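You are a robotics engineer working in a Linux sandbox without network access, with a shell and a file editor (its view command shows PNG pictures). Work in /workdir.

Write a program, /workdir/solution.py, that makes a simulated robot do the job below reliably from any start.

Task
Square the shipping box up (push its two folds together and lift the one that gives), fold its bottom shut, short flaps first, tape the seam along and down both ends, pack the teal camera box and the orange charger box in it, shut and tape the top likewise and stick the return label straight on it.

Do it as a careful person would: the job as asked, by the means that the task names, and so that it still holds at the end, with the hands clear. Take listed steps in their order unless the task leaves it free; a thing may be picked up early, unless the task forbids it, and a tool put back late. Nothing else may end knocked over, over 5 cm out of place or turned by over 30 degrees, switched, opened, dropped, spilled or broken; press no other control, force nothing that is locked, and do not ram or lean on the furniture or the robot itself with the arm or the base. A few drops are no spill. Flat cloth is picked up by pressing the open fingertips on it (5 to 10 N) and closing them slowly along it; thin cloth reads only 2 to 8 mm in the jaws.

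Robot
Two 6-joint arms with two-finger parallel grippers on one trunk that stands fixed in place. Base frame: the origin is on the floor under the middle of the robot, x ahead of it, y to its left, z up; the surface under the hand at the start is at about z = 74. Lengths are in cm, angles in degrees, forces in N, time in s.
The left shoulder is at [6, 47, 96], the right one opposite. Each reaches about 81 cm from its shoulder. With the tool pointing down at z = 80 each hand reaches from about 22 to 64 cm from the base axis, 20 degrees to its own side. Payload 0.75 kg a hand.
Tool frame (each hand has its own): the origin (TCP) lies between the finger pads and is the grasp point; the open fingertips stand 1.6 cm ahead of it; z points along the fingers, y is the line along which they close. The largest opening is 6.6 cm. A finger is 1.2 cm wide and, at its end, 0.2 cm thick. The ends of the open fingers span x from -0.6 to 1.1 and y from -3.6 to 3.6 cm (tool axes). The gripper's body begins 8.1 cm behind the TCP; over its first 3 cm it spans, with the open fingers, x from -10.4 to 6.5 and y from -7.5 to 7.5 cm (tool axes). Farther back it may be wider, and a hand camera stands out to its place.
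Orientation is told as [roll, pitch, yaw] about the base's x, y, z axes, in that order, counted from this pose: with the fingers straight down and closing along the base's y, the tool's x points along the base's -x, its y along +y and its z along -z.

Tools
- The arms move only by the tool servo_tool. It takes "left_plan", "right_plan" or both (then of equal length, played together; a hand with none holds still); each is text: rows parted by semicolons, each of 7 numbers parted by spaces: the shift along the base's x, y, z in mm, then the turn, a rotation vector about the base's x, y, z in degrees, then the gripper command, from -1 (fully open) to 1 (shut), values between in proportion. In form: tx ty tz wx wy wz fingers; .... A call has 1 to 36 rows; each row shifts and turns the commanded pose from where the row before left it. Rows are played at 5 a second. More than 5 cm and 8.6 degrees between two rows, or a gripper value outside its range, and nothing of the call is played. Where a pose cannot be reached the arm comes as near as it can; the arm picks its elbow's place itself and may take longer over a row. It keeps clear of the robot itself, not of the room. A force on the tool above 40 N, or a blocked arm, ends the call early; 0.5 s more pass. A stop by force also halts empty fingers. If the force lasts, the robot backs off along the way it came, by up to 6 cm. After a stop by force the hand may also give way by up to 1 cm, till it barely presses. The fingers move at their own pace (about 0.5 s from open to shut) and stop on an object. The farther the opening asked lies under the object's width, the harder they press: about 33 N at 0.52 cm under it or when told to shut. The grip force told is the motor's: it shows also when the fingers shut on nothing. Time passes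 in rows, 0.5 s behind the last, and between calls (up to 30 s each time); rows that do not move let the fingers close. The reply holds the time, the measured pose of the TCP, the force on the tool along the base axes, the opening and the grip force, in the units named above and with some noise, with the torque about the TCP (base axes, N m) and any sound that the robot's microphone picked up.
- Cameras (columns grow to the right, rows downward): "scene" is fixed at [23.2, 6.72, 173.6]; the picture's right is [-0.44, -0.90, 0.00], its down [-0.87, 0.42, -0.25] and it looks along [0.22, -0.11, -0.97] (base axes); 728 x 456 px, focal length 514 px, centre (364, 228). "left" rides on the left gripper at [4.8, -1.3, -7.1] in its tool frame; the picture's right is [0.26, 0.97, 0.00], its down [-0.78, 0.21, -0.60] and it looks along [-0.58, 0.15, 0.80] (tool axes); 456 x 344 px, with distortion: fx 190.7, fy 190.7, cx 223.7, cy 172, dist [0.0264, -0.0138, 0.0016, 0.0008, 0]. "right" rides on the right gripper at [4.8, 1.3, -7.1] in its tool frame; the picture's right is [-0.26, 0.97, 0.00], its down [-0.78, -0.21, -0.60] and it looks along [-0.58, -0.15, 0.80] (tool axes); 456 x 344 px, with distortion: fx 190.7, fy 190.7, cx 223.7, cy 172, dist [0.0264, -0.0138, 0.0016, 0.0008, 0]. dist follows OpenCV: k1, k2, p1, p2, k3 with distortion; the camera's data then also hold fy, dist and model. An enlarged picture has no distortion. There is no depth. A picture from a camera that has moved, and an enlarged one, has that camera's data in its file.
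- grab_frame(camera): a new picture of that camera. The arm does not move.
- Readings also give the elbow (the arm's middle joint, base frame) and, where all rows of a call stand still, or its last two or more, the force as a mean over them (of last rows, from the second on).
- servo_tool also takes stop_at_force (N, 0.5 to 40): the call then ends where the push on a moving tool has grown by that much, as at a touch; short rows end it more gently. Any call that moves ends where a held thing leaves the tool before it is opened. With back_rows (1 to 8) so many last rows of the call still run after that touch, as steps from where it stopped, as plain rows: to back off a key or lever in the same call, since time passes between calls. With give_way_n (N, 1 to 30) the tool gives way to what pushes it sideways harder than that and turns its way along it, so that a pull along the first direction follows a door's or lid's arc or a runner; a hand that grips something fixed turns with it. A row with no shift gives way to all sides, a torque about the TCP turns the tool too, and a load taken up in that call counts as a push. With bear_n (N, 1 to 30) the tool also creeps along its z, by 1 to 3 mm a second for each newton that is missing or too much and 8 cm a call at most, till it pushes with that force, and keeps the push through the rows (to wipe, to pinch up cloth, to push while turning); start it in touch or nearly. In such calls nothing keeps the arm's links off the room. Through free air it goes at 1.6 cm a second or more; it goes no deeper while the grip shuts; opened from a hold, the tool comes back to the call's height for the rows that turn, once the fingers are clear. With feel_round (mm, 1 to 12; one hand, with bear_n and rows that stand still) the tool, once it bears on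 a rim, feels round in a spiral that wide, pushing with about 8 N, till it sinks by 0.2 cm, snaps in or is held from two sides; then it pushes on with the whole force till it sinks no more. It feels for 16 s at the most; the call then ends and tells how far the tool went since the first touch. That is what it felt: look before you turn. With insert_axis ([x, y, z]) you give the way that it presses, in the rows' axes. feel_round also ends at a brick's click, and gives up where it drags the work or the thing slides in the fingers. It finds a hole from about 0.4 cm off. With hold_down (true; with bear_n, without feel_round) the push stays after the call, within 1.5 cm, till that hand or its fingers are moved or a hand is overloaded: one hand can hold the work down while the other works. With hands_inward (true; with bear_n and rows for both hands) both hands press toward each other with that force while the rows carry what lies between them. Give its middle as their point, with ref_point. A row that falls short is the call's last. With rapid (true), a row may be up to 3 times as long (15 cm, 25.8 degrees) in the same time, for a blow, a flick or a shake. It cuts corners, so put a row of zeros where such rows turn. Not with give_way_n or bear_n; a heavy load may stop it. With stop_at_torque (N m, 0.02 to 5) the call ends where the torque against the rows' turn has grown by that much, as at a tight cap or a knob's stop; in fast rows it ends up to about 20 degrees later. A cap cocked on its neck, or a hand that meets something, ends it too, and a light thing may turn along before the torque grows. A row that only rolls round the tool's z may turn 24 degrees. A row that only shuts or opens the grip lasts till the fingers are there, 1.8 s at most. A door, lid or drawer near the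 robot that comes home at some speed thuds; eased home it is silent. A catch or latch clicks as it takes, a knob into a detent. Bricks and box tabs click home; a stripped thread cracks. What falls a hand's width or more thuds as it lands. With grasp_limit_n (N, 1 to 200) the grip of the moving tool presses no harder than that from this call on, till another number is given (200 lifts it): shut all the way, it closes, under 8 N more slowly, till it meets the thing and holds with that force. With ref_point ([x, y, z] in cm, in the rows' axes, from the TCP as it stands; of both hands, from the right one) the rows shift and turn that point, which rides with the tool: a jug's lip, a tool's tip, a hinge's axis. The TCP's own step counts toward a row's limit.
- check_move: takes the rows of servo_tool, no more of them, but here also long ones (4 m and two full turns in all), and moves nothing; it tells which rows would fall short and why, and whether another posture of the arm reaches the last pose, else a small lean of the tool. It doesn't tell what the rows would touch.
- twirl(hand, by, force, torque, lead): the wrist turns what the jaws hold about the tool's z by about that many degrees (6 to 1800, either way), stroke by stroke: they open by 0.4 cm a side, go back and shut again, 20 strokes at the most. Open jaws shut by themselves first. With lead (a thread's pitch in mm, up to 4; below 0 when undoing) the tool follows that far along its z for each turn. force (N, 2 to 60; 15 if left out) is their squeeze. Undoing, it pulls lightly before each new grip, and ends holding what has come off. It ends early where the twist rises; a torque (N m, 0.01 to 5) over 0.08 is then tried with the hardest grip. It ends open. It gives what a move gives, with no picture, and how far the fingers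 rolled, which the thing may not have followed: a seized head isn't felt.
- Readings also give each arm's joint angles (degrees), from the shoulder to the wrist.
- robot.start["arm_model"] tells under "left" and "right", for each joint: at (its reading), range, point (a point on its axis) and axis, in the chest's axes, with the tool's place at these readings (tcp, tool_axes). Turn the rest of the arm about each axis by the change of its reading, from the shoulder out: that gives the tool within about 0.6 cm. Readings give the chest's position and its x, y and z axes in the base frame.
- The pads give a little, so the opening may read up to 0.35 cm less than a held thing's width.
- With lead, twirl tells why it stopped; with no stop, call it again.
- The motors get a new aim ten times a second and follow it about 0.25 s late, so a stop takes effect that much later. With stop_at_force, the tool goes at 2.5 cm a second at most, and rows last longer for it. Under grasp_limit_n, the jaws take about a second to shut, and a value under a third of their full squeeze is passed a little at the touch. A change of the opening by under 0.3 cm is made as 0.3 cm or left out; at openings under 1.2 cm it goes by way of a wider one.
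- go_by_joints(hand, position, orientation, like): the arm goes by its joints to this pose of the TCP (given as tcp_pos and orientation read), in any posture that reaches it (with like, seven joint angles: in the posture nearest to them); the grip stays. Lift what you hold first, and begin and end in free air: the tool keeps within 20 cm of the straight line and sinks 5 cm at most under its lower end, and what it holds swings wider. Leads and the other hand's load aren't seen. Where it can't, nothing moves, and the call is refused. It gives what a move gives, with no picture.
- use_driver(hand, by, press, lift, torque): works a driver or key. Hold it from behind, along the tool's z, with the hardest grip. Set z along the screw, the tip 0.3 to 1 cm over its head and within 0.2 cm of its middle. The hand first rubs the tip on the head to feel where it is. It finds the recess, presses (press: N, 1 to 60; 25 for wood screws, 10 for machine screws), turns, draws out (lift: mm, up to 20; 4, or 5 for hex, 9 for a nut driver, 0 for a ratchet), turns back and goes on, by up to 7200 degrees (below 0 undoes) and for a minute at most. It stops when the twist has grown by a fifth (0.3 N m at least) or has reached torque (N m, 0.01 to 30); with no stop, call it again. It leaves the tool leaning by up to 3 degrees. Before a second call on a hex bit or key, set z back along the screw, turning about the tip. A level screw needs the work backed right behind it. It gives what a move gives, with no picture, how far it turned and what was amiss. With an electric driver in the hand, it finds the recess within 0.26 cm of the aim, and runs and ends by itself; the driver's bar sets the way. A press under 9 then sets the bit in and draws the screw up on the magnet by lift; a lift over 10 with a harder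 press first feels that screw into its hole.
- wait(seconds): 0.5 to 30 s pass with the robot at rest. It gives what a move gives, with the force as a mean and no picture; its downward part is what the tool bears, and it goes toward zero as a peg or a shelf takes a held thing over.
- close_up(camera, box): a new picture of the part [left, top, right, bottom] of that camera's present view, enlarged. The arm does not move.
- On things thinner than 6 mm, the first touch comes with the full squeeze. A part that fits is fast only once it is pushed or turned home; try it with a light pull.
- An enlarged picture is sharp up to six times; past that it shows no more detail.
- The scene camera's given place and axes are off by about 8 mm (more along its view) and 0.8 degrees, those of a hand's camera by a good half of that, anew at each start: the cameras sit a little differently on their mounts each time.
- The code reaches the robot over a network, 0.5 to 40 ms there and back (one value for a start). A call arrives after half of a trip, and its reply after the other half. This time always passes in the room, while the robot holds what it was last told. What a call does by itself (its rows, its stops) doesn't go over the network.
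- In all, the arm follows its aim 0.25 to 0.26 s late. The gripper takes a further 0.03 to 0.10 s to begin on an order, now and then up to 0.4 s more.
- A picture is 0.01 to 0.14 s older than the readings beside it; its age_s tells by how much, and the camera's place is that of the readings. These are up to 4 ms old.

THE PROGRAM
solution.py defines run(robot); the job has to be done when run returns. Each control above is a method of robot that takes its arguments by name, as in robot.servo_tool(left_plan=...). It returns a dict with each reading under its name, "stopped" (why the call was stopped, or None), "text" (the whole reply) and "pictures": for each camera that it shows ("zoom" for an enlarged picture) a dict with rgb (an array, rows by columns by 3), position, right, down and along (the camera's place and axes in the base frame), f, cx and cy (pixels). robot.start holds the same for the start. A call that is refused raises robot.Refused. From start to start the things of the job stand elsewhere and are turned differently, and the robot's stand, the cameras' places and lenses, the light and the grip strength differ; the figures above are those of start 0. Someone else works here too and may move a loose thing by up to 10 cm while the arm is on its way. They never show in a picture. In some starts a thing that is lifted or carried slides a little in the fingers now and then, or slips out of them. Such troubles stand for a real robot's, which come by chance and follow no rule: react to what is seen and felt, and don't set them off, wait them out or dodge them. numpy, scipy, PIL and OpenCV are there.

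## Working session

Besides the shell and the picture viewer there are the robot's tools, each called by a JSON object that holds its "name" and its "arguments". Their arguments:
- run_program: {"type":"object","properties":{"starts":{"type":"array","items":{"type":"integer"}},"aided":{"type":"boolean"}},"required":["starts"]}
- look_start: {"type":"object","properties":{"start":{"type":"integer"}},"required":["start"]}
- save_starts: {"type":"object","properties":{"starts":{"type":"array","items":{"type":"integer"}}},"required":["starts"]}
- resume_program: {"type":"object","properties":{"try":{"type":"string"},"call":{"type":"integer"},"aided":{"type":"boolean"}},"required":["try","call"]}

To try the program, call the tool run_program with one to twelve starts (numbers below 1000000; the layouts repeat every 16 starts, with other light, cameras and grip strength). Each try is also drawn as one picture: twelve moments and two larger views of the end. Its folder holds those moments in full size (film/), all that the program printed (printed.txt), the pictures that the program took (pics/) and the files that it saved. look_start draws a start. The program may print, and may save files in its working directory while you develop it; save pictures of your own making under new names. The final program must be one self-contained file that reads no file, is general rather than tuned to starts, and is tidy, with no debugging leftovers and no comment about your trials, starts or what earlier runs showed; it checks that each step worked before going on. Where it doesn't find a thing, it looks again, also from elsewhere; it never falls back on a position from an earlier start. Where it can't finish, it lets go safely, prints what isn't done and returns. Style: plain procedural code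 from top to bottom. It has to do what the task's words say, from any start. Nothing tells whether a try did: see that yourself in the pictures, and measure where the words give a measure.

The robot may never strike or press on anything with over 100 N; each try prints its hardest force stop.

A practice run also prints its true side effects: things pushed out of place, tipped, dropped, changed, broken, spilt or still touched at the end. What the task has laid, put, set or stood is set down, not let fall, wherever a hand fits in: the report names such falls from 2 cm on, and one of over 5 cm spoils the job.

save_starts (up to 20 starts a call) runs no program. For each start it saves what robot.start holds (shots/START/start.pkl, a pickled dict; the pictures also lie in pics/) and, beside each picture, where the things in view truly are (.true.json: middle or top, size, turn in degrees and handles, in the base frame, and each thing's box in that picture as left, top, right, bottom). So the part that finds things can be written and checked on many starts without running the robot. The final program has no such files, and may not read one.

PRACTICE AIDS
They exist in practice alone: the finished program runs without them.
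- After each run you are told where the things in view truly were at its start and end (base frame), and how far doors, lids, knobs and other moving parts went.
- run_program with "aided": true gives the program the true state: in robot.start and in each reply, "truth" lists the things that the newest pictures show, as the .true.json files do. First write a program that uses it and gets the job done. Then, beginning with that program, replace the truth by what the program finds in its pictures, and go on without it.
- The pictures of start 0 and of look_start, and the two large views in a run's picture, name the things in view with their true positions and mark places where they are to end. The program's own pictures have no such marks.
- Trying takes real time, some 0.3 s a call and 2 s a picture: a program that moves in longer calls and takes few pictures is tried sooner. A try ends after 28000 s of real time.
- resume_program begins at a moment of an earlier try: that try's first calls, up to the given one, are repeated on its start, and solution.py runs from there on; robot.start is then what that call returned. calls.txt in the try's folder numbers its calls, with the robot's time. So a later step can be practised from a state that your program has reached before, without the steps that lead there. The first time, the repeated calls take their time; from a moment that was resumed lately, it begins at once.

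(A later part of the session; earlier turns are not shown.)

```bash
cd /workdir; cat dev/steps.py
```

```text
TAKE, GRASP = turn(Y, 97), turn(Y, 94)      # the tool's axes in those of the tape gun: as it lies, as it hangs
HOLD = np.array([.8, -1.7, -6.5])           # the TCP in the gun's axes
NOSE = GRASP.T @ ([0, -5, 14] - HOLD)       # the gun's roller in the tool's axes
ON_FLAPS, UPRIGHT = 18.1, 10.3              # the height of the box's upper rim as it stands on its open flaps, and upright
CARD = (.1, .6)                             # what a pinched flap reads in the jaws


def lean(toward, degrees):
    """The way the fingers point when they lean by so much from straight down toward this level direction."""
    return toward * sin(degrees) - Z * cos(degrees)


def either_roll(hand, tips, z, **side):
    """Of the two ways to roll the tool about z, the one that suits these fingertip places better."""
    axes = tool(z, **side)
    return max((axes, axes @ np.diag([-1, -1, 1])),
               key=lambda a: min(posture(hand, [(at_tip(t, a), a) for t in tips])[1], 15) - 20 * a[2, 0])


def drag_flat(to, yaw):
    """Press on the flat box with both hands and slide it to its place; the left hand stays on it.

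    Where that hand doesn't reach the middle of the upper wall, it makes do with a nearer spot; tells whether it did reach."""
    c, u, v = frame()
    spin = turn(Z, wrap(yaw - bearing(u)))

    def pressing(hand, spot, toward, slant):
        axes = either_roll(hand, [c + spot, to + spin @ spot], lean(toward, slant), y=np.cross(toward, Z))
        return [(at_tip(place + m @ spot + up * Z, m @ axes), m @ axes)
                for place, m, up in ((c, np.eye(3), 10), (c, np.eye(3), 1.2), (to, spin, 1.2))]
    inward = unit((to - S['shoulder']['left']) * [1, 1, 0])
    choices = [pressing('left', spot, toward, 40) for spot, toward in ((-u, -u), (-u, inward), (7 * u - 2 * v, inward), (9 * u - 9 * v, inward))]
    ways = dict(left=max(choices, key=lambda way: min(posture('left', way)[1], 5)), right=pressing('right', -20 * u, u, 15))
    ready(**ways)
    still_there(BOX)
    move(**{hand: [(way[1][0] + 4 * Z, None, OPEN), (way[1][0] + 1.2 * Z,)] for hand, way in ways.items()}, step=2)
    heights = {hand: touch(hand)[2] for hand in HANDS}
    move(**{hand: [(None, None, None, -8 * Z), (np.append(way[2][0][:2], heights[hand]), way[2][1])] for hand, way in ways.items()},
         step=1.2, twist=3)
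    S['at'][BOX] = to, yaw
    go('right', push=FREE)
    move(right=[(S['goal']['right'][0] + 10 * Z,)], left=[(None, None, None, -20 * Z)])
    return ways['left'] is choices[0]


def bend_back_flap():
    """Wedge a finger under the upper long flap on the robot's side and bend it back till it stands up by itself."""
    c, u, v = frame()
    edge, hinge = c - 16 * u - 13.1 * v, c - 16 * u - 5.1 * v + .9 * Z
    axes = tool(lean(v, np.interp(edge[0], (28, 31.5), (38, 50))), x=-u)
    lower = axes[:, 1] * np.sign(-axes[2, 1])
    at = lambda point: at_tip(point, axes) - 3.3 * lower
    ready(right=[(at(edge - 8 * u + 15 * Z), axes), (at(edge), axes), (at(edge + 12 * v + 6 * Z), axes), *pinning(c, u, v)])
    move(right=[(at(edge - 1.2 * v + 6 * Z), None, OPEN), (at(edge - 1.2 * v + 1.2 * Z),)], step=2)
    down = touch('right')
    off = Z * (down - at(edge))[2]
    move(right=[(down + .7 * Z,), (down + .2 * Z,), (down + .2 * Z + 2.3 * v,)], step=.4)
    move(right=[(down + .9 * Z + 2.3 * v,), (down + Z + 3.7 * v,)], step=.3)
    arc = lambda a: at(hinge + 6 * (Z * sin(a) - v * cos(a))) + off
    move(right=[(arc(a),) for a in range(10, 161, 10)], step=1.1)
    call('wait', seconds=3)
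    move(right=[(arc(a),) for a in (140, 120, 100, 80)] + [(arc(60) - 3 * v,)], step=2)
    S['box']['flaps'] = (0, 0, -88, 0)


def crack_walls():
    """Pin the lower flap and lift the upper wall by its flap, so that the stiff new creases give."""
    c, u, v = frame()
    way, hold = pinning(c, u, v), c - 7 * u - 5.4 * v + 6.8 * Z
    if long_flaps()['left'] > -55:
        bend_back_flap()
    else:
        ready(right=[(way[0][0] + 8 * Z, way[0][1]), *way])
    move(right=[(None, None, SHUT), *way], step=2)
    touch('right')
    go('right', push=-20 * Z)
    go('left', push=FREE)
    shift('left', 10 * Z + 6 * u)
    axes = either_roll('left', [hold], lean(-u, 45), y=v)
    move(left=[(hold - 7 * axes[:, 2], axes, gap(5)), (hold,)], step=2)
    pinch('left', *CARD, 'the flap')
    lifted = lambda a: (hold + 16 * (u * (1 - cos(a)) + Z * sin(a)),)
    move(left=[lifted(a) for a in (5, 10, 20, 30, 45)], step=1.2)
    pinch('left', *CARD, 'the flap')
    go('right', push=FREE)
    move(right=[(S['goal']['right'][0] + Z,), (S['goal']['right'][0] - 4 * v + 5 * Z,)], step=2)
    move(left=[lifted(a) for a in (30, 20, 12)], step=1.5)
    set_grip('left', OPEN)
    move(left=[(S['goal']['left'][0] - 9 * S['goal']['left'][1][:, 2],)], right=[(S['goal']['right'][0] + 6 * Z,)])
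    S['box']['wall'] = 10


def push_folds():
    """Push the box's two folds together, the right one rising on a slanted finger, on past square so that it stays."""
    c, u, v = frame()
    fold, knee, first = c + 11.2 * u, c - 11 * u + .35 * Z, max(S['box']['wall'] - 5, 6)
    slid = lambda a: -6 * u * (cos(first) - cos(min(a, 90)))
    stop = either_roll('left', [fold, fold + slid(90)], lean(-u, 38), x=v)

    def nest(a, side):
        tilt = 27 if a <= 90 else math.degrees(math.asin(.42 * sin(a)))
        axes = tool(lean(u, tilt), x=side * v)
        along = u * cos(a) - Z * sin(a)
        corner = knee + slid(a) - 16 * along - .45 * (u * sin(a) + Z * cos(a))
        tip = corner + 2.5 * (axes[:, 2] if a < 90 - tilt else along)
        tip[2] = max(tip[2], S['table'] + .3)
        return at_tip(tip, axes) + 3.3 * (u * cos(tilt) + Z * sin(tilt)), axes
    side = max((1, -1), key=lambda side: posture('right', [nest(a, side) for a in range(5, 130, 20)])[1])
    start, axes = nest(first, side)
    start = start - 3 * u
    ready(right=[(start + 12 * Z, axes)] + [nest(a, side) for a in range(5, 130, 20)],
          left=[(at_tip(fold + 4 * u + 16 * Z, stop), stop), (at_tip(fold, stop), stop)])
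    still_there(BOX)
    move(left=[(at_tip(fold + 1.5 * u + 8 * Z, stop), stop, SHUT), (at_tip(fold + 1.5 * u + 1.2 * Z, stop),)],
         right=[(start + 5 * Z, None, OPEN), (start + .5 * Z,)], step=2)
    down = touch('left') + TIP * stop[:, 2] + .2 * Z - 2.2 * u
    stopping = lambda a: (at_tip(down + slid(a), turn(v, -max(a - 60, 0) / 4) @ stop), turn(v, -max(a - 60, 0) / 4) @ stop)
    shove = lambda a: min(a / 9, 7) * u
    angles = [first] + [a for a in (12, 20, 30, 40, 50, 60, 70, 80, 90, 98, 106) if a > first]
    move(right=[(*nest(a, side), None, shove(a)) for a in angles], left=[(*stopping(a), None, -shove(a)) for a in angles], step=1.2)
    S['at'][BOX], S['box']['wall'] = (c + slid(90), bearing(u)), 90
    move(right=[(None, None, None, 3 * u - 8 * Z)], left=[(None, None, None, FREE)])
    move(left=[(S['goal']['left'][0] + 5 * u + 6 * Z,), (S['goal']['left'][0] + 18 * u + 14 * Z,)])
    move(right=[(*nest(a, side), None, 2 * u - 4 * Z) for a in (115, 127)], step=1.2)
    call('wait', seconds=25)
    move(right=[(*nest(a, side), None, FREE) for a in range(120, 60, -10)], step=1.5)
    shift('right', 8 * Z - 4 * u)


def stand_up(to, yaw):
    """Pinch the right short flap of the lying box and roll the box onto its far end."""
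    c, u, v = frame()
    spin, wall = wrap(yaw - bearing(u)), S['box']['wall']
    axes = turn(v, 90 - wall) @ tool(lean(v, 68), x=-Z)
    hold, heel = c - 10.8 * u - 10.2 * v + 11 * (Z * sin(wall) - u * cos(wall)), c + 13.1 * v - 8 * u * cos(wall)

    def rolled(a, up=0.):
        m = turn(Z, spin * a / 90) @ turn(u, a)
        return heel + (to - 8 * heading(yaw - 90) - heel) * a / 90 + up * Z + m @ (hold - heel), m @ axes
    way = [rolled(a, 1.) for a in range(0, 91, 10)]
    ready(right=[(hold - 7 * axes[:, 2] + 6 * Z - 12 * u, axes), (hold - 6 * axes[:, 2], axes), *way])
    still_there(BOX)
    move(right=[(hold - 6 * axes[:, 2], None, OPEN), (hold,)], step=2)
    pinch('right', *CARD, 'the short flap')
    move(right=way, step=1.5, twist=4)
    S['at'][BOX], S['box']['rim'] = (to, yaw), ON_FLAPS
    move(right=[rolled(90, -.2)], step=.4)
    set_grip('right', gap(4))
    go('right', S['goal']['right'][0] + 6 * Z, tool(lean(heading(yaw), 10), x=-X))


def on_short_flap(hand, c, u, rim, a, off=0., hold=False):
    """The pose and push of a hand whose shut fingertips bear on its short flap at angle a, or stand off it.

    A hand that is to hold the flap ends near the hinge and leant back, out of the long flaps' way."""
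    out = SIDE[hand] * u
    if hold:
        a = min(a, 124)
        radius, slant = np.interp(a, (0, 40, 100), (7, 6, 4.3)), np.interp(a, (0, 100), (30, 44))
    else:
        radius, slant = np.interp(a, (0, 40, 90), (7, 6, 5.5)), np.interp(a, (0, 90, 150), (30, 22, 0) if hand == 'left' else (8, 12, 0))
    outer = out * cos(a) + Z * sin(a)
    tip = c + 11.2 * out + (2.5 + .7 * hold) * np.cross(u, Z) + (rim - .3) * Z + radius * (Z * cos(a) - out * sin(a)) + (.6 + off) * outer
    axes = tool(lean(-out, slant), x=-out)
    if hand == 'right':
        axes = turn(u, -np.interp(a, (0, 80, 120), (28, 12, 0))) @ axes
    axes = leaning(hand, tip, axes)
    return at_tip(tip, axes), axes, None, -outer * (0 if off else np.interp(a, (0, 12, 40, 90), (2, 6, 5, 3)))


def fold_short_flaps(hold):
    """Push both short flaps in at once, so far down into the box that they spring back to about level.

    With hold, the near flap meets what is packed before that, and the left hand stays on it."""
    (c, u, _), rim, flaps = frame(), S['box']['rim'], S['box']['flaps']
    first = dict(zip(HANDS, np.clip(flaps[1::2], 0, 90)))
    at = lambda hand, a, off=0.: on_short_flap(hand, c, u, rim, max(a, first[hand]), off, hold and hand == 'left')
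    angles = range(0, 151, 10)
    ready(**{hand: [(at(hand, 0, 4)[0] + 3 * Z, at(hand, 0, 7)[1])] + [at(hand, a) for a in angles] for hand in HANDS})
    still_there(BOX)
    move(**{hand: [(*at(hand, 0, 4)[:2], SHUT), at(hand, 0, 1)] for hand in HANDS}, step=1.5)
    for part in (angles[:4], angles[4:10], angles[10:]):
        move(**{hand: [at(hand, a) for a in part] for hand in HANDS}, step=.7)
    S['box']['flaps'] = (flaps[0], 96, flaps[2], 96)
    call('wait', seconds=20)
    move(**{hand: [at(hand, a, .1) for a in (140, 120, 100, 90)] + [at(hand, 90, 6), at(hand, 80, 10)]
            for hand in HANDS[hold:]}, step=1.5)
    if hold:
        go('left', push=-11 * Z)


def on_long_flap(hand, c, u, rim, a, off=0.):
    """The pose and push of a hand whose shut fingertips bear on its long flap at angle a, or stand off it."""
    out = SIDE[hand] * np.cross(u, Z)
    axes = tool(lean(unit(-out - .1 * u), np.interp(a, (-45, 40), (75, 55))), x=-Z)
    radius, outer = np.interp(a, (-40, 0, 40, 90), (6.2, 6.8, 6.4, 5.7)), out * cos(a) + Z * sin(a)
    along = np.interp(a, (30, 80), (2, 5.5 if hand == 'left' else 0))
    tip = c + along * u + 8.2 * out + rim * Z + radius * (Z * cos(a) - out * sin(a)) + (.4 + off) * outer
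    return at_tip(tip, axes), axes, None, -outer * (0 if off else np.interp(a, (-40, 0, 80, 90), (1, 2, 4, 10)))


def push_long_flap(hand, rest):
    """Push a long flap down from where it rests, and stay on it."""
    c, u, v = frame()
    at = lambda a, off=0.: on_long_flap(hand, c, u, S['box']['rim'], a, off)
    way = [at(a) for a in (*np.arange(rest, 85, 10), 90)]
    ready(**{hand: [(at(rest, 5)[0] + 5 * Z + 3 * SIDE[hand] * v, way[0][1]), *way]})
    move(**{hand: [(*at(rest, 4)[:2], SHUT), at(rest, 1)]}, step=1.5)
    for part in filter(None, (way[:4], way[4:])):
        move(**{hand: part}, step=.5)


def hold_seam():
    """Move the left fingertips onto the seam, where they hold both long flaps, and take the right hand away."""
    c, u, v = frame()
    left, right = (on_long_flap(hand, c, u, S['box']['rim'], 90)[0] for hand in HANDS)
    move(left=[(None, None, None, FREE), (left + .8 * Z,), (left + .8 * Z - 4.2 * v,), (left - 4.2 * v,), (None, None, None, -12 * Z)], step=.7)
    move(right=[(None, None, None, FREE), (right + 2 * Z,), (right + 10 * Z - 8 * v,)], step=2)
    S['box']['flaps'] = (90, 90, 90, 90)


def shut_bottom(to, yaw):
    """Crease and fold the long flaps of the light, empty box one after the other, while the other hand holds it."""
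    angles = long_flaps()
    most = dict(left=max(angles['left'], -5), right=max(angles['right'], 38))
    at = pinch_long_flaps(most, to, yaw)
    for hand in HANDS[::-1]:
        rest = .55 * most[hand] + .45 * angles[hand]
        move(**{hand: [at(hand, a) for a in np.linspace(angles[hand], most[hand], 7)]}, step=.6, twist=4)
        move(**{hand: [at(hand, rest), *[(None, None, gap(4.5))] * 3, at(hand, rest, 7)]}, step=1.5, twist=5)
        push_long_flap(hand, rest)
    hold_seam()


def shut_top():
    """Fold the short flaps in, and the right long flap onto the one that the left hand holds; then the left long flap."""
    angles = long_flaps()
    fold_short_flaps(True)
    push_long_flap('right', angles['right'])
    pos, axes = S['goal']['left']
    move(left=[(None, None, None, FREE), (pos - 5 * axes[:, 2] + Z,), (pos - 12 * axes[:, 2] + 4 * Z,)], step=1.)
    push_long_flap('left', angles['left'])
    hold_seam()


def carry(to, yaw):
    """Pinch the right short flap of the empty, open box and stand the box elsewhere."""
    c, u, v = frame()
    spin, hold = wrap(yaw - bearing(u)), -11.2 * u - 2 * v + (S['box']['rim'] + 4.5) * Z

    def carried(axes, part, up=0.):
        m = turn(Z, spin * part)
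        return c + (to - c) * part + m @ hold + up * Z, m @ axes
    axes = max((tool(lean(v, 22), y=side * u) for side in (1, -1)),
               key=lambda axes: posture('right', [carried(axes, part) for part in (0, .3, .6, 1)])[1])
    way = [carried(axes, part, 1.2) for part in np.linspace(0, 1, 7)]
    ready(right=[(c + hold - 8 * axes[:, 2], axes), *way])
    still_there(BOX)
    move(right=[(None, None, OPEN), carried(axes, 0)], step=2)
    pinch('right', *CARD, 'the short flap')
    move(right=way, step=1.2, twist=4)
    S['at'][BOX] = to, yaw
    move(right=[carried(axes, 1, -.2)], step=.4)
    set_grip('right', gap(4))
    shift('right', -8 * S['goal']['right'][1][:, 2])


def spread_long_flaps(to, yaw, most=None):
    """Slide the box to its place by its long flaps; with most, bend them outward so far, so that a hand fits in between."""
    angles = long_flaps()
    far = {hand: min(a, most or a) for hand, a in angles.items()}
    rest = {hand: .55 * far[hand] + .45 * a for hand, a in angles.items()}
    at = pinch_long_flaps(far, to, yaw)
    move(**{hand: [at(hand, a) for a in (*np.linspace(angles[hand], far[hand], 5), *np.linspace(far[hand], rest[hand], 3))]
            for hand in HANDS}, step=.6, twist=4)
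    S['box']['flaps'] = (rest['right'], S['box']['flaps'][1], rest['left'], S['box']['flaps'][3])
    move(**{hand: [(None, None, gap(4.5))] * 3 + [at(hand, rest[hand], 7)] for hand in HANDS}, step=2)


def long_flaps():
    return dict(left=S['box']['flaps'][2], right=S['box']['flaps'][0])


def pinching(hand, c, u, rim, style, a, back=0.):
    """The pose in which a hand has its long flap, standing at angle a, between the fingers."""
    roll, slant = style
    m, axes = turn(u, -SIDE[hand] * a), tool(lean(-u, slant), x=roll * u)
    return c + (3 + 3.5 * SIDE[hand]) * u + SIDE[hand] * 8.2 * np.cross(u, Z) + rim * Z + m @ (5.5 * Z - back * axes[:, 2]), m @ axes


def pinch_long_flaps(then, to, yaw):
    """Pinch both long flaps and slide the box to its place, ready to bend them to these angles.

    Gives a function for a hand's pose there, with its flap at some angle."""
    (c, u, _), rim, angles = frame(), S['box']['rim'], long_flaps()
    styles, ways, spin = {}, {}, wrap(yaw - bearing(u))
    for hand, first in angles.items():
        choices = {style: [pinching(hand, c, u, rim, style, first, 7)]
                   + [pinching(hand, c + (to - c) * part, turn(Z, spin * part) @ u, rim + up, style, first)
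                      for part, up in ((0, 0), (0, .5), (.5, .5), (1, .5), (1, 0))]
                   + [pinching(hand, to, heading(yaw), rim, style, a) for a in np.linspace(first, then[hand], 5)]
                   for style in ((1, 28), (-1, 28), (1, 12), (-1, 12))}
        styles[hand] = max(choices, key=lambda style: posture(hand, choices[style])[1])
        ways[hand] = choices[styles[hand]]
    ready(**ways)
    still_there(BOX)
    move(**{hand: [(None, None, OPEN), way[1]] for hand, way in ways.items()}, step=2)
    move(**{hand: [(None, None, SHUT)] * 4 for hand in HANDS})
    for hand in HANDS:
        pinch(hand, *CARD, 'a long flap')
    move(**{hand: way[2:6] for hand, way in ways.items()}, step=.7, twist=3)
    S['at'][BOX] = to, yaw
    return lambda hand, a, back=0.: pinching(hand, to, heading(yaw), rim, styles[hand], a, back)


def gun_axes(m, psi):
    """The gun's axes when it is drawn along m with its nose sloping down and back by psi."""
    return tool(-m * cos(psi) - Z * sin(psi), y=-m * sin(psi) + Z * cos(psi))


def take_gun():
    """Grip the lying gun by its handle and raise it over its nose till it hangs; gives the way that the hand went."""
    (g, a, _), m = frame(GUN), frame()[1]
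    g, lying = g + 2.9 * Z, tool(a, y=np.cross(Z, a))
    nose = np.array([[x, -5 + 1.3 * sin(k), 14 + 1.3 * cos(k)] for x in (2.9, -2.5) for k in range(0, 360, 30)])
    foot = g + lying @ [0, -5, 14]

    def raised(part):
        _, axes = between((g, lying), (g, gun_axes(m, 75)), part)
        pos = foot - 12 * part * X + max(-42 - foot[1], 0) * part ** 2 * Y + axes @ (HOLD - [0, -5, 14])
        pos[2] = S['table'] - ((nose - HOLD) @ axes[2]).min() + .2 * part
        return pos, axes @ TAKE
    way = [raised(k / 10) for k in range(11)]
    start, axes = way[0]
    ready(right=[(start + 12 * Z, axes), *way])
    still_there(GUN, 'scene', 'right')
    move(right=[(start - 5 * axes[:, 2], None, OPEN), (start,)], step=1.5)
    pinch('right', 2.3, 3.5, 'the tape gun')
    S['held'] = 'right'
    for part in (way[:3], way[3:6], way[6:]):
        move(right=part, step=1.2, twist=4)
    S['load']['right'] = (5.5, GRASP.T @ -HOLD, NOSE)
    shift('right', 12 * Z, step=1.5)
    return way


def tape_seam():
    """Draw the gun up the far wall, along the seam and down the near wall, and cut the tape there.

    The roller presses on a wall when the hand is rolled on past the gun's slope, so that the handle wedges in the jaws."""
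    (c, m, v), rim, aim, steer = frame(), S['box']['rim'] + .2, 0., 0.

    def at(s, z, psi, push=FREE, cant=0.):
        axes = gun_axes(m, psi) @ GRASP
        return c + s * m + steer * v + (rim + z) * Z - axes @ NOSE, axes @ turn(Z, cant), None, push

    def roller():
        pos, axes = pose('right')
        gaping = max(S['now']['right_width'] - width, 0)
        torque = (axes.T @ S['now']['right_wrist_torque'])[2]
        return np.array([m, v, Z]) @ (pos + axes @ turn(Z, math.copysign(gaping * (50 - 31 * gaping), torque)) @ NOSE - c - rim * Z)

    def draw(*way, step=.4):
        nonlocal steer
        S['heard'] = ''
        move(right=[at(*place) for place in way], step=step, twist=3)
        steer = np.clip(steer + .5 * (aim - roller()[1]), aim - 2, aim + 2)
        return S['heard']

    def wedge(s, z, psi, side):
        """Roll the hand on till the tape takes; gives the roll that holds it there, or None."""
        for cant in side * np.arange(0, most, 3.5):
            if 'rip' in draw((s, z, psi, 4.5 * side * m, cant)):
                return cant + 3 * side
        return None
    pos, axes = at(-14.8, -3.7, 78)[:2]
    move(right=[(pos - 14 * v, axes), (pos,)], step=1.5, twist=4)
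    width, most = S['now']['right_width'], np.interp(S['now']['right_grasp_force'], (18, 33), (29, 15))
    for aim in (0, -1.4, 1.4, 0):
        steer = aim
        draw((-14.3, -3.7, 78))
        draw((-13.2, -3.7, 78))
        cant = wedge(-12.65, -3.7, 78, 1)
        if cant is not None:
            break
        draw((-12.65, -3.7, 78), (-14.3, -3.7, 78))
    else:
        raise Amiss('the tape does not take')
    for k, z in enumerate((-5.2, -3, -1.2, .2)):
        draw((-12.65, z, 78, 4.5 * m, cant + k))
    draw((-12.65, .4, 78, 3 * m))
    edge = roller()[0] + 1.3
    for high in (3.6, 4.4, 5.2):
        draw((edge - 1.3, high, 78, m), (edge + 2.2, high, 78))
        if roller()[0] > edge + .7:
            break
    draw((edge + 2.2, 2, 78), (edge + 2.2, 2, 78, -7 * Z))
    draw((edge + 5, 2, 78, -8 * Z))
    held = S['goal']['left'][0]
    move(left=[(None, None, None, FREE), (held + 1.5 * Z,), (held + 1.5 * Z + 6.5 * v,), (held + 6.5 * v,), (None, None, None, -8 * Z)], step=.7)
    for s, psi in ((-2, 72), (2, 64), (6, 52), (9.5, 38)):
        draw((s, 2, psi, -7.5 * Z), step=.5)
    level = roller()[2]
    for s in np.arange(10.1, 15.7, .6):
        draw((s, 2, 38, -7 * Z))
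        if roller()[2] < level - .8:
            break
    draw((14, -1.5, 36), (13.2, -1.5, 36))
    cant = wedge(12.65, -1.8, 36, -1) or -most
    for k, z in enumerate((-3.4, -5)):
        draw((12.65, z, 36, -4.5 * m, cant - k))
    for psi in range(42, 73, 5):
        if 'snap' in draw((12.65, -5, psi, -4.5 * m, cant)):
            break
    move(right=[at(12.65, -5, psi), at(14.5, -5, psi), at(14.5, 5, 62)], step=1.)


def return_gun(way):
    """Lay the gun down the way that it was raised."""
    pos, axes = way[-1]
    move(right=[(S['goal']['right'][0] - 16 * Y,), (pos + 8 * Z, axes), (pos + 1.5 * Z,)], step=2, twist=5)
    S['load']['right'] = EMPTY
    move(right=way[::-1], step=1.2, twist=4)
    set_grip('right', OPEN)
    S['held'] = None
    shift('right', 12 * Z)


def turn_over(to):
    """Hold the box between both hands by its long walls and roll it half round, its open end swinging toward the robot."""
    c, u, v = frame()
    corners = np.array([side * 11.2 * u + z * Z for side in (1, -1) for z in (-11.5, 6.8)])

    def holding(hand, a, out=0., up=0.):
        m, tilt = turn(v, a), np.interp(a, (0, 180), (13, -13))
        axes = turn(v, a + 20) @ tool(-SIDE[hand] * v * cos(tilt) - Z * sin(tilt), x=Z)
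        return at_tip(c + (to - c) * a / 180 + (up - (corners @ m[2]).min()) * Z + SIDE[hand] * (8.2 + out) * v, axes), axes
    ways = {hand: [holding(hand, a, 0, .8) for a in range(0, 181, 10)] for hand in HANDS}
    ready(**{hand: [holding(hand, 0, 4, 8), *way] for hand, way in ways.items()})
    still_there(BOX)
    move(**{hand: [(*holding(hand, 0, 3), OPEN), holding(hand, 0, 1)] for hand in HANDS}, step=2)
    move(**{hand: [holding(hand, 0), (None, None, None, -10 * SIDE[hand] * v)] for hand in HANDS}, step=.4)
    for part in (slice(0, 5), slice(5, 10), slice(10, 15), slice(15, 19)):
        move(**{hand: way[part] for hand, way in ways.items()}, step=1.2, twist=5)
    S['at'][BOX], S['box'] = (to, bearing(u)), dict(rim=UPRIGHT, wall=90, flaps=FLAT)
    move(**{hand: [holding(hand, 180, 0, -.7)] for hand in HANDS}, step=.4)
    move(**{hand: [(None, None, None, FREE), holding(hand, 180, 1.5), holding(hand, 180, 4, 4), holding(hand, 180, 7, 14)] for hand in HANDS}, step=1.2)


def holding_item(name, place, along, tilt, up=0., cant=0.):
    """The left hand's pose on a small box that stands at this place, with the hand's camera toward along."""
    pos, axes = place + (S['size'][name][2] - .3 + up) * Z, turn(along, cant) @ tool(lean(-along, tilt), x=along)
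    return pos, leaning('left', pos + TIP * axes[:, 2], axes, 12 if up > 8 else 3)


def move_item(name, tilts, lift, drop):
    """Take a small box by its long sides, lift it so high, and set it down by the way that drop gives for the hand's tilt."""
    place, along, _ = frame(name)
    ways = [[holding_item(name, place, side * along, tilt, up) for up in (9, 0, lift)] + drop(tilt) for tilt in tilts for side in (1, -1)]
    way = max(ways, key=lambda way: min(posture('left', way)[1], 15) - 60 * abs(way[1][1][2, 1]))
    ready(left=way)
    move(left=[(way[1][0] + 4.5 * Z, way[1][1], OPEN)], step=2)
    still_there(name, 'scene', 'left')
    move(left=way[1:2], step=.8)
    pinch('left', S['size'][name][1] - .6, S['size'][name][1] + .3, 'the ' + name)
    S['held'] = 'left'
    move(left=[(way[1][0] + 3 * Z,), *way[2:4]], step=2, twist=6)
    move(left=way[4:-1], step=1.2)
    move(left=[way[-1], (way[-1][0] - .3 * Z,)], step=.5)
    set_grip('left', gap(S['size'][name][1] + .8))
    S['held'] = None
    move(left=way[-2:2:-1], step=1.5)


def set_aside(name, to, yaw):
    move_item(name, (14, 24, 34), 10, lambda tilt: [holding_item(name, to, heading(yaw), tilt, up) for up in (10, 3, 0)])
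    S['at'][name] = to, yaw


def pack(name, slot, cant):
    """Set a small box down crosswise in the shipping box, so far along from its middle, the hand canted away from the wall."""
    c, u, v = frame()
    move_item(name, (14,), 19, lambda tilt: [holding_item(name, c + s * u - v + .7 * Z, v, tilt, up + 2.5 * sin(cant), cant)
                                             for s, up in ((slot / 2, 19), (slot / 2, 12), (slot / 2, 5), (slot, 5), (slot, 0))])
    S['at'][name] = c + slot * u - v + .7 * Z, bearing(v)


def holding_label(tip, along, tilt, roll):
    """The left hand's pose with its fingertips at tip on a label that leaves them toward along, sloping down by tilt."""
    ahead = along * cos(tilt) - Z * sin(tilt)
    normal = along * sin(tilt) + Z * cos(tilt)
    axes = tool(turn(normal, -24) @ ahead, y=roll * normal)
    return at_tip(tip, axes), axes


def take_label():
    """Pinch the label where it overhangs the feeder and peel it off; gives the hand's roll."""
    (g, along, _), (c, u, v) = frame(LABEL), frame()
    tab = g + 7.5 * Z - 4.1 * along
    ways = {roll: [holding_label(tab - back * along + up * Z, along, 25, roll) for back, up in ((7, 8), (4, 0), (0, 0), (1, 4.5), (2, 10), (6, 16))]
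            + [holding_label(c + 2 * u - 4 * v + up * Z, -u, tilt, roll) for up, tilt in ((23, 25), (13, 40))] for roll in (1, -1)}
    roll = max(ways, key=lambda roll: posture('left', ways[roll])[1])
    way = ways[roll]
    ready(left=way)
    move(left=[(*way[1], gap(3.5))], step=2)
    still_there(LABEL, 'scene', 'left')
    move(left=[way[2]], step=.6)
    set_grip('left', SHUT, 4)
    move(left=way[3:6], step=.7)
    return roll


def stick_label(roll):
    """Lay the label on the right long flap, far end first, pin it there, let go of it and pat it down."""
    c, u, v = frame()
    middle, axes = c + (UPRIGHT + .2) * Z - 4.2 * v, tool(lean(unit(v + .3 * u), 35), x=-Z)
    held = lambda s, up, tilt=40: holding_label(middle + s * u + up * Z, -u, tilt, roll)
    on = lambda s, across, up=0., push=0.: (at_tip(middle + s * u + across * v + (up + .2) * Z, axes), axes, SHUT, -push * Z)
    ready(right=[on(-4, -6, 12), on(-5, 0), on(5, 0)])
    move(left=[held(1.2, 12, 25)], step=1.5, twist=4)
    move(left=[held(1.2, 6.3, 28), held(2, 5, 30), held(2.7, 3.7, 35), held(3.3, 2.5)], step=.4, twist=2)
    move(right=[on(-4.3, 0, 2), on(-4.3, 0), on(-4.3, 0, 0, 5)], step=1)
    set_grip('left', gap(1.5))
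    move(left=[held(7, 3.5), held(11, 8)], step=.5)
    park('left')
    move(right=[on(-4.3, 0), on(-4.3, 0, 1.5)], step=.7)
    for across in (0, 2.3, -2.3):
        move(right=[on(s, across, up, push) for s in np.linspace(-4.6, 4.6, 3 if across else 5)
                    for up, push in ((1.5, 0), (0, 0), (0, 8), (0, 8), (0, 8), (0, 0), (1.5, 0))], step=.8)
    shift('right', 8 * Z - 5 * v)


def pinning(c, u, v):
    """The poses in which the right fingertips come down on the lower long flap of the flat box."""
    pin = c - 8.3 * u - 8.3 * v
    axes = tool(lean(unit(v + .3 * u), np.interp(pin[0], (31, 34), (35, 42))), x=-u)
    return [(at_tip(pin - 3 * v + 5 * Z, axes), axes), (at_tip(pin + 1.6 * Z, axes), axes)]
```

```bash
cd /workdir; cat dev/job.py dev/see.py
```

```text
# ---------------------------------------------------------------- the job

def room_for(wish, yaws, clear, borne, wrists=()):
    """The box's place and heading, near those wished for, at which there is room for a piece of work.

    Given in the box's axes are points that have to stay clear, to lie on the table, and to be reached by the left wrist."""
    places = np.append(wish, S['table']) + grid(14, .5)

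    def costs(yaw):
        at = lambda points: places[:, None] + np.reshape(points, (-1, 3)) @ [heading(yaw), heading(yaw - 90), Z]
        x, y, z = np.moveaxis(at(clear) - S['table'] * Z, -1, 0)
        lacks = (x + 1.5 - S['foot'](y) - .7 * z, (2 - apart(at(clear), LABEL)) * (z < 9), (1.5 - apart(at(clear), GUN)) * (z < 7),
                 (21 - x) * (z < 10), S['near'] + 1 - at(borne)[..., 0], np.linalg.norm(at(wrists) - S['shoulder']['left'], axis=-1) - 57)
        return np.linalg.norm(places[:, :2] - wish, axis=1) + .3 * abs(yaw - yaws[0]) + 6 * sum(lack.max(1, initial=0) for lack in lacks)
    yaw = min(yaws, key=lambda yaw: costs(yaw).min())
    return places[costs(yaw).argmin()], yaw


def rectangle(length, width, z):
    return [(i * length / 2, j * width / 2, z) for i, j in ((1, 1), (1, 0), (1, -1), (0, -1), (-1, -1), (-1, 0), (-1, 1), (0, 1))]


def standing_room(wish, yaw, clear=(), wrists=()):
    return room_for(wish, (yaw,), rectangle(22.4, 16.4, 0) + list(clear), rectangle(22.4, 8, 0), wrists)


def expect(good, trouble):
    if not good:
        raise Amiss(trouble)


def off_by(name, to, yaw):
    """How far a thing is from this pose, with 3 degrees counting as a centimetre."""
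    return max(np.linalg.norm((S['at'][name][0] - to)[:2]), abs(wrap(S['at'][name][1] - yaw, 180)) / 3)


def see_item(name):
    return see(name, ('scene', 'left'), ('left',), turns=90)


def make_room():
    """Set the small boxes aside where they are in the way of the work."""
    for name in sorted(SIZES, key=lambda name: -S['at'][name][0][1]):
        c, u, v = see_item(name)
        length, width, _ = S['size'][name]
        if c[1] - abs(u[1]) * length / 2 - abs(v[1]) * width / 2 < 22:
            places = np.array([(x, y, S['table']) for x in np.arange(max(S['near'] + 5, 30), 52) for y in np.arange(28, 40)])
            spots = places[:, None] + rectangle(width, length, 0)
            room = np.minimum.reduce([apart(spots, TEAL if name == ORANGE else ORANGE).min(1) - 3, apart(spots, LABEL).min(1) - 5,
                                      S['far left'] - places[:, 1] - 7])
            to = places[np.argmin(np.linalg.norm(places[:, :2] - [36, 28], axis=1) + .3 * np.linalg.norm(places - c, axis=1)
                                  - 8 * np.minimum(room, 0))]
            set_aside(name, to, 90)
            see_item(name)
            expect(off_by(name, to, 90) < 4, 'the %s is not where it was to be set' % name)
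    see_box()


def loosen_creases():
    """Slide the flat box to where both hands can work on it, and break in its creases."""
    to, yaw = room_for((43.5, -3), (96, 90, 102, 108),
                       clear=[(11, 13.1, 0), (11, 6, 0), (2, 13.1, 0), (-27, 13.1, 0), (-30.5, 0, 0), (19, 5.5, 7), (25, 1, 3), (-16, -22, 5)],
                       borne=[(-16, -14.3, 0)], wrists=[(7, -5.4, 21), (12.9, 0, 17.7)])
    for _ in range(3):
        pinned = drag_flat(to, yaw)
        if pinned:
            see_box(free=())
            if off_by(BOX, to, yaw) < 2.5:
                break
        let_go()
        see_box()
    else:
        raise Amiss('the flat box does not slide to its place')
    crack_walls()
    see_box()


def square_up():
    if S['box']['wall'] < 75:
        push_folds()
        see_box()
    expect(75 <= S['box']['wall'] <= 108, 'the box is not square')


def stand_box():
    if not S['box']['rim']:
        stand_up(*standing_room((39, -6), 90))
        see_box()
    to, yaw = standing_room((42, -10), 160)
    if off_by(BOX, to, yaw) > 3:
        carry(to, yaw)
        see_box()
    expect(off_by(BOX, to, yaw) < 4, 'the box does not stand in its place')


def fold_bottom_short_flaps():
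    if min(S['box']['flaps'][1::2]) < 86:
        fold_short_flaps(False)
        see_box()
    expect(min(S['box']['flaps'][1::2]) >= 86, 'a short flap has sprung up')


def taping_place():
    rim = S['box']['rim']
    return standing_room((42, -11) if rim > UPRIGHT else (44, -11.5), 174, clear=[(-24, 0, rim + 6), (21, 0, 0)])


def tape():
    """With the left hand on the shut flaps, fetch the gun, tape the seam and put the gun back."""
    see_box(free=('right',))
    expect(min(long_flaps().values()) >= 81, 'the long flaps are not shut')
    see(GUN, ('scene', 'right'), ('right',))
    way = take_gun()
    try:
        tape_seam()
    finally:
        return_gun(way)
    move(left=[(None, None, None, FREE), (S['goal']['left'][0] + 4 * Z + 4 * frame()[2],)])
    see_box()
    expect(min(long_flaps().values()) >= 84, 'the tape does not hold the flaps')


def seal_bottom():
    shut_bottom(*taping_place())
    tape()


def turn_upright():
    if S['box']['rim'] > UPRIGHT:
        turn_over(standing_room((38, -8), S['at'][BOX][1], clear=[(-5, 20, 5), (13, 0, 0)])[0])
        see_box()


def open_top():
    spread_long_flaps(*standing_room((S['near'] + 13, 1), 180, clear=[(15, 0, 0)], wrists=[(-1.1, 3.8, 24)]), -62)
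    see_box()
    expect(max(long_flaps().values()) < -12, 'the long flaps stand in the way')


def pack_item(name, slot, cant):
    if not inside(name):
        see_item(name)
        pack(name, slot, cant)
        see_box()
        see(name, CAMERAS, (), 4, 20)
    expect(inside(name), 'the %s is not in the box' % name)


def inside(name):
    c, u, v = frame()
    return abs((S['at'][name][0] - c) @ u) < 10 and abs((S['at'][name][0] - c) @ v) < 6


def pack_teal():
    pack_item(TEAL, 4.8, 13)


def pack_orange():
    pack_item(ORANGE, -1.1, 0)


def seal_top():
    to, yaw = taping_place()
    if off_by(BOX, to, yaw) > 1.5:
        spread_long_flaps(to, yaw)
        see_box()
    shut_top()
    tape()


def put_label():
    see(LABEL, ('scene', 'left'), ('left',))
    stick_label(take_label())
    park(*HANDS)


JOB = ((survey, 'find the things'), (make_room, 'make room'), (loosen_creases, 'loosen the creases'), (square_up, 'square the box up'),
       (stand_box, 'stand it on end'), (fold_bottom_short_flaps, 'fold the short bottom flaps'), (seal_bottom, 'shut and tape the bottom'),
       (turn_upright, 'turn the box over'), (open_top, 'open the top'), (pack_teal, 'pack the teal camera box'),
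       (pack_orange, 'pack the orange charger box'), (seal_top, 'shut and tape the top'), (put_label, 'stick the label on'))


def attempt(step):
    """Try a step a few times, letting go and looking at the box anew after each trouble; tells whether it worked."""
    for tries in range(4):
        try:
            if tries:
                let_go()
                if step is not survey:
                    see_box()
            step()
            return True
        except (Amiss, S['robot'].Refused) as trouble:
            print('Trouble:', trouble)
    return False


def run(robot):
    begin(robot)
    for k, (step, _) in enumerate(JOB):
        if not attempt(step):
            print('Not done:', '; '.join(what for _, what in JOB[k:]))
            break
    attempt(let_go)
BOX, TEAL, ORANGE, LABEL, GUN = 'shipping box', 'teal camera box', 'orange charger box', 'return label', 'tape gun'
CAMERAS = ('scene', *HANDS)
SIZES = {TEAL: (11.5, 5, 4.2), ORANGE: (9, 5, 3.4)}
RADIUS = {BOX: 22, TEAL: 13, ORANGE: 13, LABEL: 14, GUN: 20}
ENOUGH = {BOX: .17, TEAL: .22, ORANGE: .22, LABEL: .22, GUN: .2}      # how clearly a thing's edges have to show
FOOTPRINTS = {LABEL: ((1.25, 0), (7, 6)), GUN: ((3.7, -1.1), (5, 5))}   # middle and half size, in the thing's axes


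# ---------------------------------------------------------------- where the things are

def shape_of(name):
    if name == BOX:
        return shaped(box_faces(**S['box']))
    if name in SIZES:
        length, width, height = S['size'][name]
        return shaped(slab((-length / 2, length / 2), (-width / 2, width / 2), (0, height)))
    return label_feeder() if name == LABEL else tape_gun()


def frame(name=BOX):
    """A thing's place on the table, its own level x axis, and the level axis to the right of that."""
    c, yaw = S['at'][name]
    return c, heading(yaw), heading(yaw - 90)


def middle_of(name):
    c, u, _ = frame(name)
    if name != BOX:
        return c + 4 * Z
    return c + .8 * S['box']['rim'] * Z if S['box']['rim'] else c + 8 * (Z * sin(S['box']['wall']) - u * cos(S['box']['wall']))


def apart(points, name):
    """How far these points are from a thing's footprint; below zero inside it."""
    c, u, v = frame(name)
    middle, half = FOOTPRINTS.get(name) or (0, np.array(S['size'][name][:2]) / 2)
    beyond = np.abs((points - c) @ np.column_stack([u, v]) - middle) - half
    return np.linalg.norm(np.maximum(beyond, 0), axis=-1) + np.minimum(beyond.max(-1), 0)


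def table_shade(shot):
    if 'shade' not in shot:
        seen = colours(shot, np.array([44, 0, S['table']]) + grid(45, 1.5))
        wood = seen[np.abs(seen[:, 1] - .4) < .2]
        shot['shade'] = np.median(wood, axis=0) if len(wood) else np.array([5, .38, 0])
    return shot['shade']


def coloured(name, shots):
    """A test that tells at which places the top of a small box would show its colour, or the white of glare."""
    def test(places):
        tops = places[:, None] + grid(1.4, 1.4) + S['size'][name][2] * Z
        votes = np.zeros(len(places), bool)
        for shot in shots:
            light, red, _ = np.moveaxis(colours(shot, tops) - table_shade(shot), -1, 0)
            votes |= (red < -.4 if name == TEAL else (red > .15) | (red > -.45) & (light > .2)).sum(1) >= 3
        others = [other for other in (LABEL, TEAL, ORANGE) if other != name and other in S['found']]
        return votes & np.all([places[:, 0] < S['foot'](places[:, 1])] + [apart(places, other) > 1.5 for other in others], axis=0)
    return test


def read_box(shots, c, yaw):
    """The angles of the box's walls and flaps that suit the pictures best."""
    box = S['box']

    def fit(part, **changed):
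        faces = box_faces(**{**box, **changed})
        return sum(match(shots, shaped(faces, faces[part]), c, yaw, level)[2][0] for level in (1, 2))
    near = np.arange(-12, 12.1, 1.5) + box['wall']
    box['wall'] = max(near[near > 2], key=lambda a: fit(slice(None), wall=a))
    for k in (0, 2, 1, 3) if box['rim'] else (2,):
        def bent(a):
            return fit(slice(4 + k, 5 + k), flaps=(*box['flaps'][:k], a, *box['flaps'][k + 1:]))
        if k % 2 == 0 or min(box['flaps'][::2]) < 70:
            box['flaps'] = (*box['flaps'][:k], max(range(-111, 150 if k % 2 else 105, 3), key=bent), *box['flaps'][k + 1:])


def find(name, shots, reach, turns, angles=False):
    """Look for a thing in these pictures, near where it should be; tells whether it shows clearly."""
    before = dict(S['box'])
    for wall in (before['wall'], 5, 30, 60, 90) if angles and not before['rim'] else (before['wall'],):
        S['box'] = dict(before, wall=wall)
        c, yaw, clear, seen = locate(shots, shape_of(name), *S['at'][name], reach, turns, coloured(name, shots) if name in SIZES else None)
        for _ in range(2 * angles):
            read_box(shots, c, yaw)
            c, yaw, clear, seen = locate(shots, shape_of(name), c, yaw, 1, 2)
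        if clear > ENOUGH[name] and seen * len(shots) > .55:
            S['at'][name] = c, yaw
            S['found'].add(name)
            return True
    S['box'] = before
    return False


def views(point, radius, cameras, free):
    """Ever more pictures of a place: by these cameras, by the others, then by the free hands from other places."""
    shots = []
    for k, group in enumerate((cameras, [camera for camera in CAMERAS if camera not in cameras], ('scene', *free), ('scene', *free))):
        for hand in free * (k > 1):
            peer(hand, point, (HOME, INWARD)[k - 2])
        if set(group) & set(free):
            call('wait', seconds=.5)
        shots += filter(None, [look(camera, point, radius + 4 * k) for camera in group])
        if group and shots:
            yield shots


def see(name, cameras=('scene',), free=(), reach=11.5, turns=25, angles=False):
    """Find a thing anew; those of the cameras that ride on free hands are first turned toward it."""
    point = middle_of(name)
    for hand in free:
        if hand in cameras:
            peer(hand, point)
    if not any(find(name, shots, reach, turns, angles) for shots in views(point, RADIUS[name], cameras, free)):
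        raise Amiss('the %s is not to be seen' % name)
    return frame(name)


def see_box(free=HANDS, cameras=CAMERAS, **expected):
    """Find the box and how its walls and flaps stand, beginning from what is expected."""
    S['box'].update(expected)
    return see(BOX, cameras, free, angles=True)


def still_there(name, *cameras):
    """Make sure that a thing has not been moved while the arms were on their way."""
    c, yaw = S['at'][name]
    shots = list(filter(None, [look(camera, middle_of(name), RADIUS[name]) for camera in cameras or ('scene',)]))
    if shots:
        here, _, clear, seen = locate(shots, shape_of(name), c, yaw, 1.5, 4)
        if clear > ENOUGH[name] and np.linalg.norm(here - c) < (1.3 if name == BOX else .7) or seen * len(shots) < .4:
            return
        if name in SIZES or find(name, shots, 11.5, 25) and np.linalg.norm(S['at'][name][0] - c) > 1.3:
            raise Amiss('the %s has been moved' % name)
        S['at'][name] = c, yaw


def table_edge(shots, c, out):
    """How far along this direction from the base axis the table's edge lies, as seen from c on."""
    offsets = np.arange(2, 45, .3)
    points = c + offsets[:, None, None] * out + np.arange(-20, 20.1)[:, None] * np.cross(out, Z)
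    woody = [np.exp(-(((colours(shot, points) - table_shade(shot)) / [.7, .14, .1]) ** 2).sum(-1)) for shot in shots]
    step = np.nansum([wood[:-4] - wood[4:] for wood in woody], axis=(0, 2))
    if step.max() < 10:
        raise Amiss("the table's edge is not to be seen")
    return c @ out + offsets[step.argmax() + 2]


def survey():
    """Learn the cameras' and the arms' errors, and find the table, the flat box, the small boxes and the label."""
    earlier = calibrate()
    plane = np.linalg.lstsq(S['leaflet'] * [0, 1, 1] + X, S['leaflet'][:, 0], rcond=None)[0]
    S.update(table=74., found=set(), size=dict(SIZES), box=dict(rim=None, wall=3.2, flaps=FLAT),
             foot=np.poly1d([plane[1], plane[0] + 74 * plane[2]]))
    left, middle = np.array([46, 18, 74.]), np.array([45, -11, 74.])
    S['at'] = {BOX: (middle, 90), LABEL: (left + 12 * X, 0), TEAL: (left - 5 * X, 0), ORANGE: (left - 7 * X, 0),
               GUN: (np.array([47, -51, 74.]), 10)}
    peer('left', left)
    peer('right', middle)
    call('wait', seconds=.5)
    shots = list(filter(None, [look(*view) for view in (('scene', left, 27), ('left', left, 29), ('scene', middle, 27), ('right', middle, 29))]))
    for name, reach, turns in ((BOX, 18, 35), (LABEL, 20, 40), (TEAL, 24, 90), (ORANGE, 24, 90)):
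        if not find(name, shots, reach, turns):
            see(name, CAMERAS, HANDS, reach, turns)
    S['near'], S['far left'] = -table_edge(shots, np.array([40, 0, 74.]), -X), table_edge(shots, left + 6 * X, Y)
    nudges = (grid(.45, .15)[:, None] + np.arange(-1.3, 1.31, .1)[:, None] * Z).reshape(-1, 3)
    best = {name: nudges[match(shots + earlier, shape_of(name), *S['at'][name], 2, nudges)[2].argmax()] for name in S['found']}
    S['table'] += np.median([nudge[2] for nudge in best.values()])
    for name, (c, yaw) in S['at'].items():
        S['at'][name] = np.append((c + best.get(name, 0))[:2], S['table']), yaw
```

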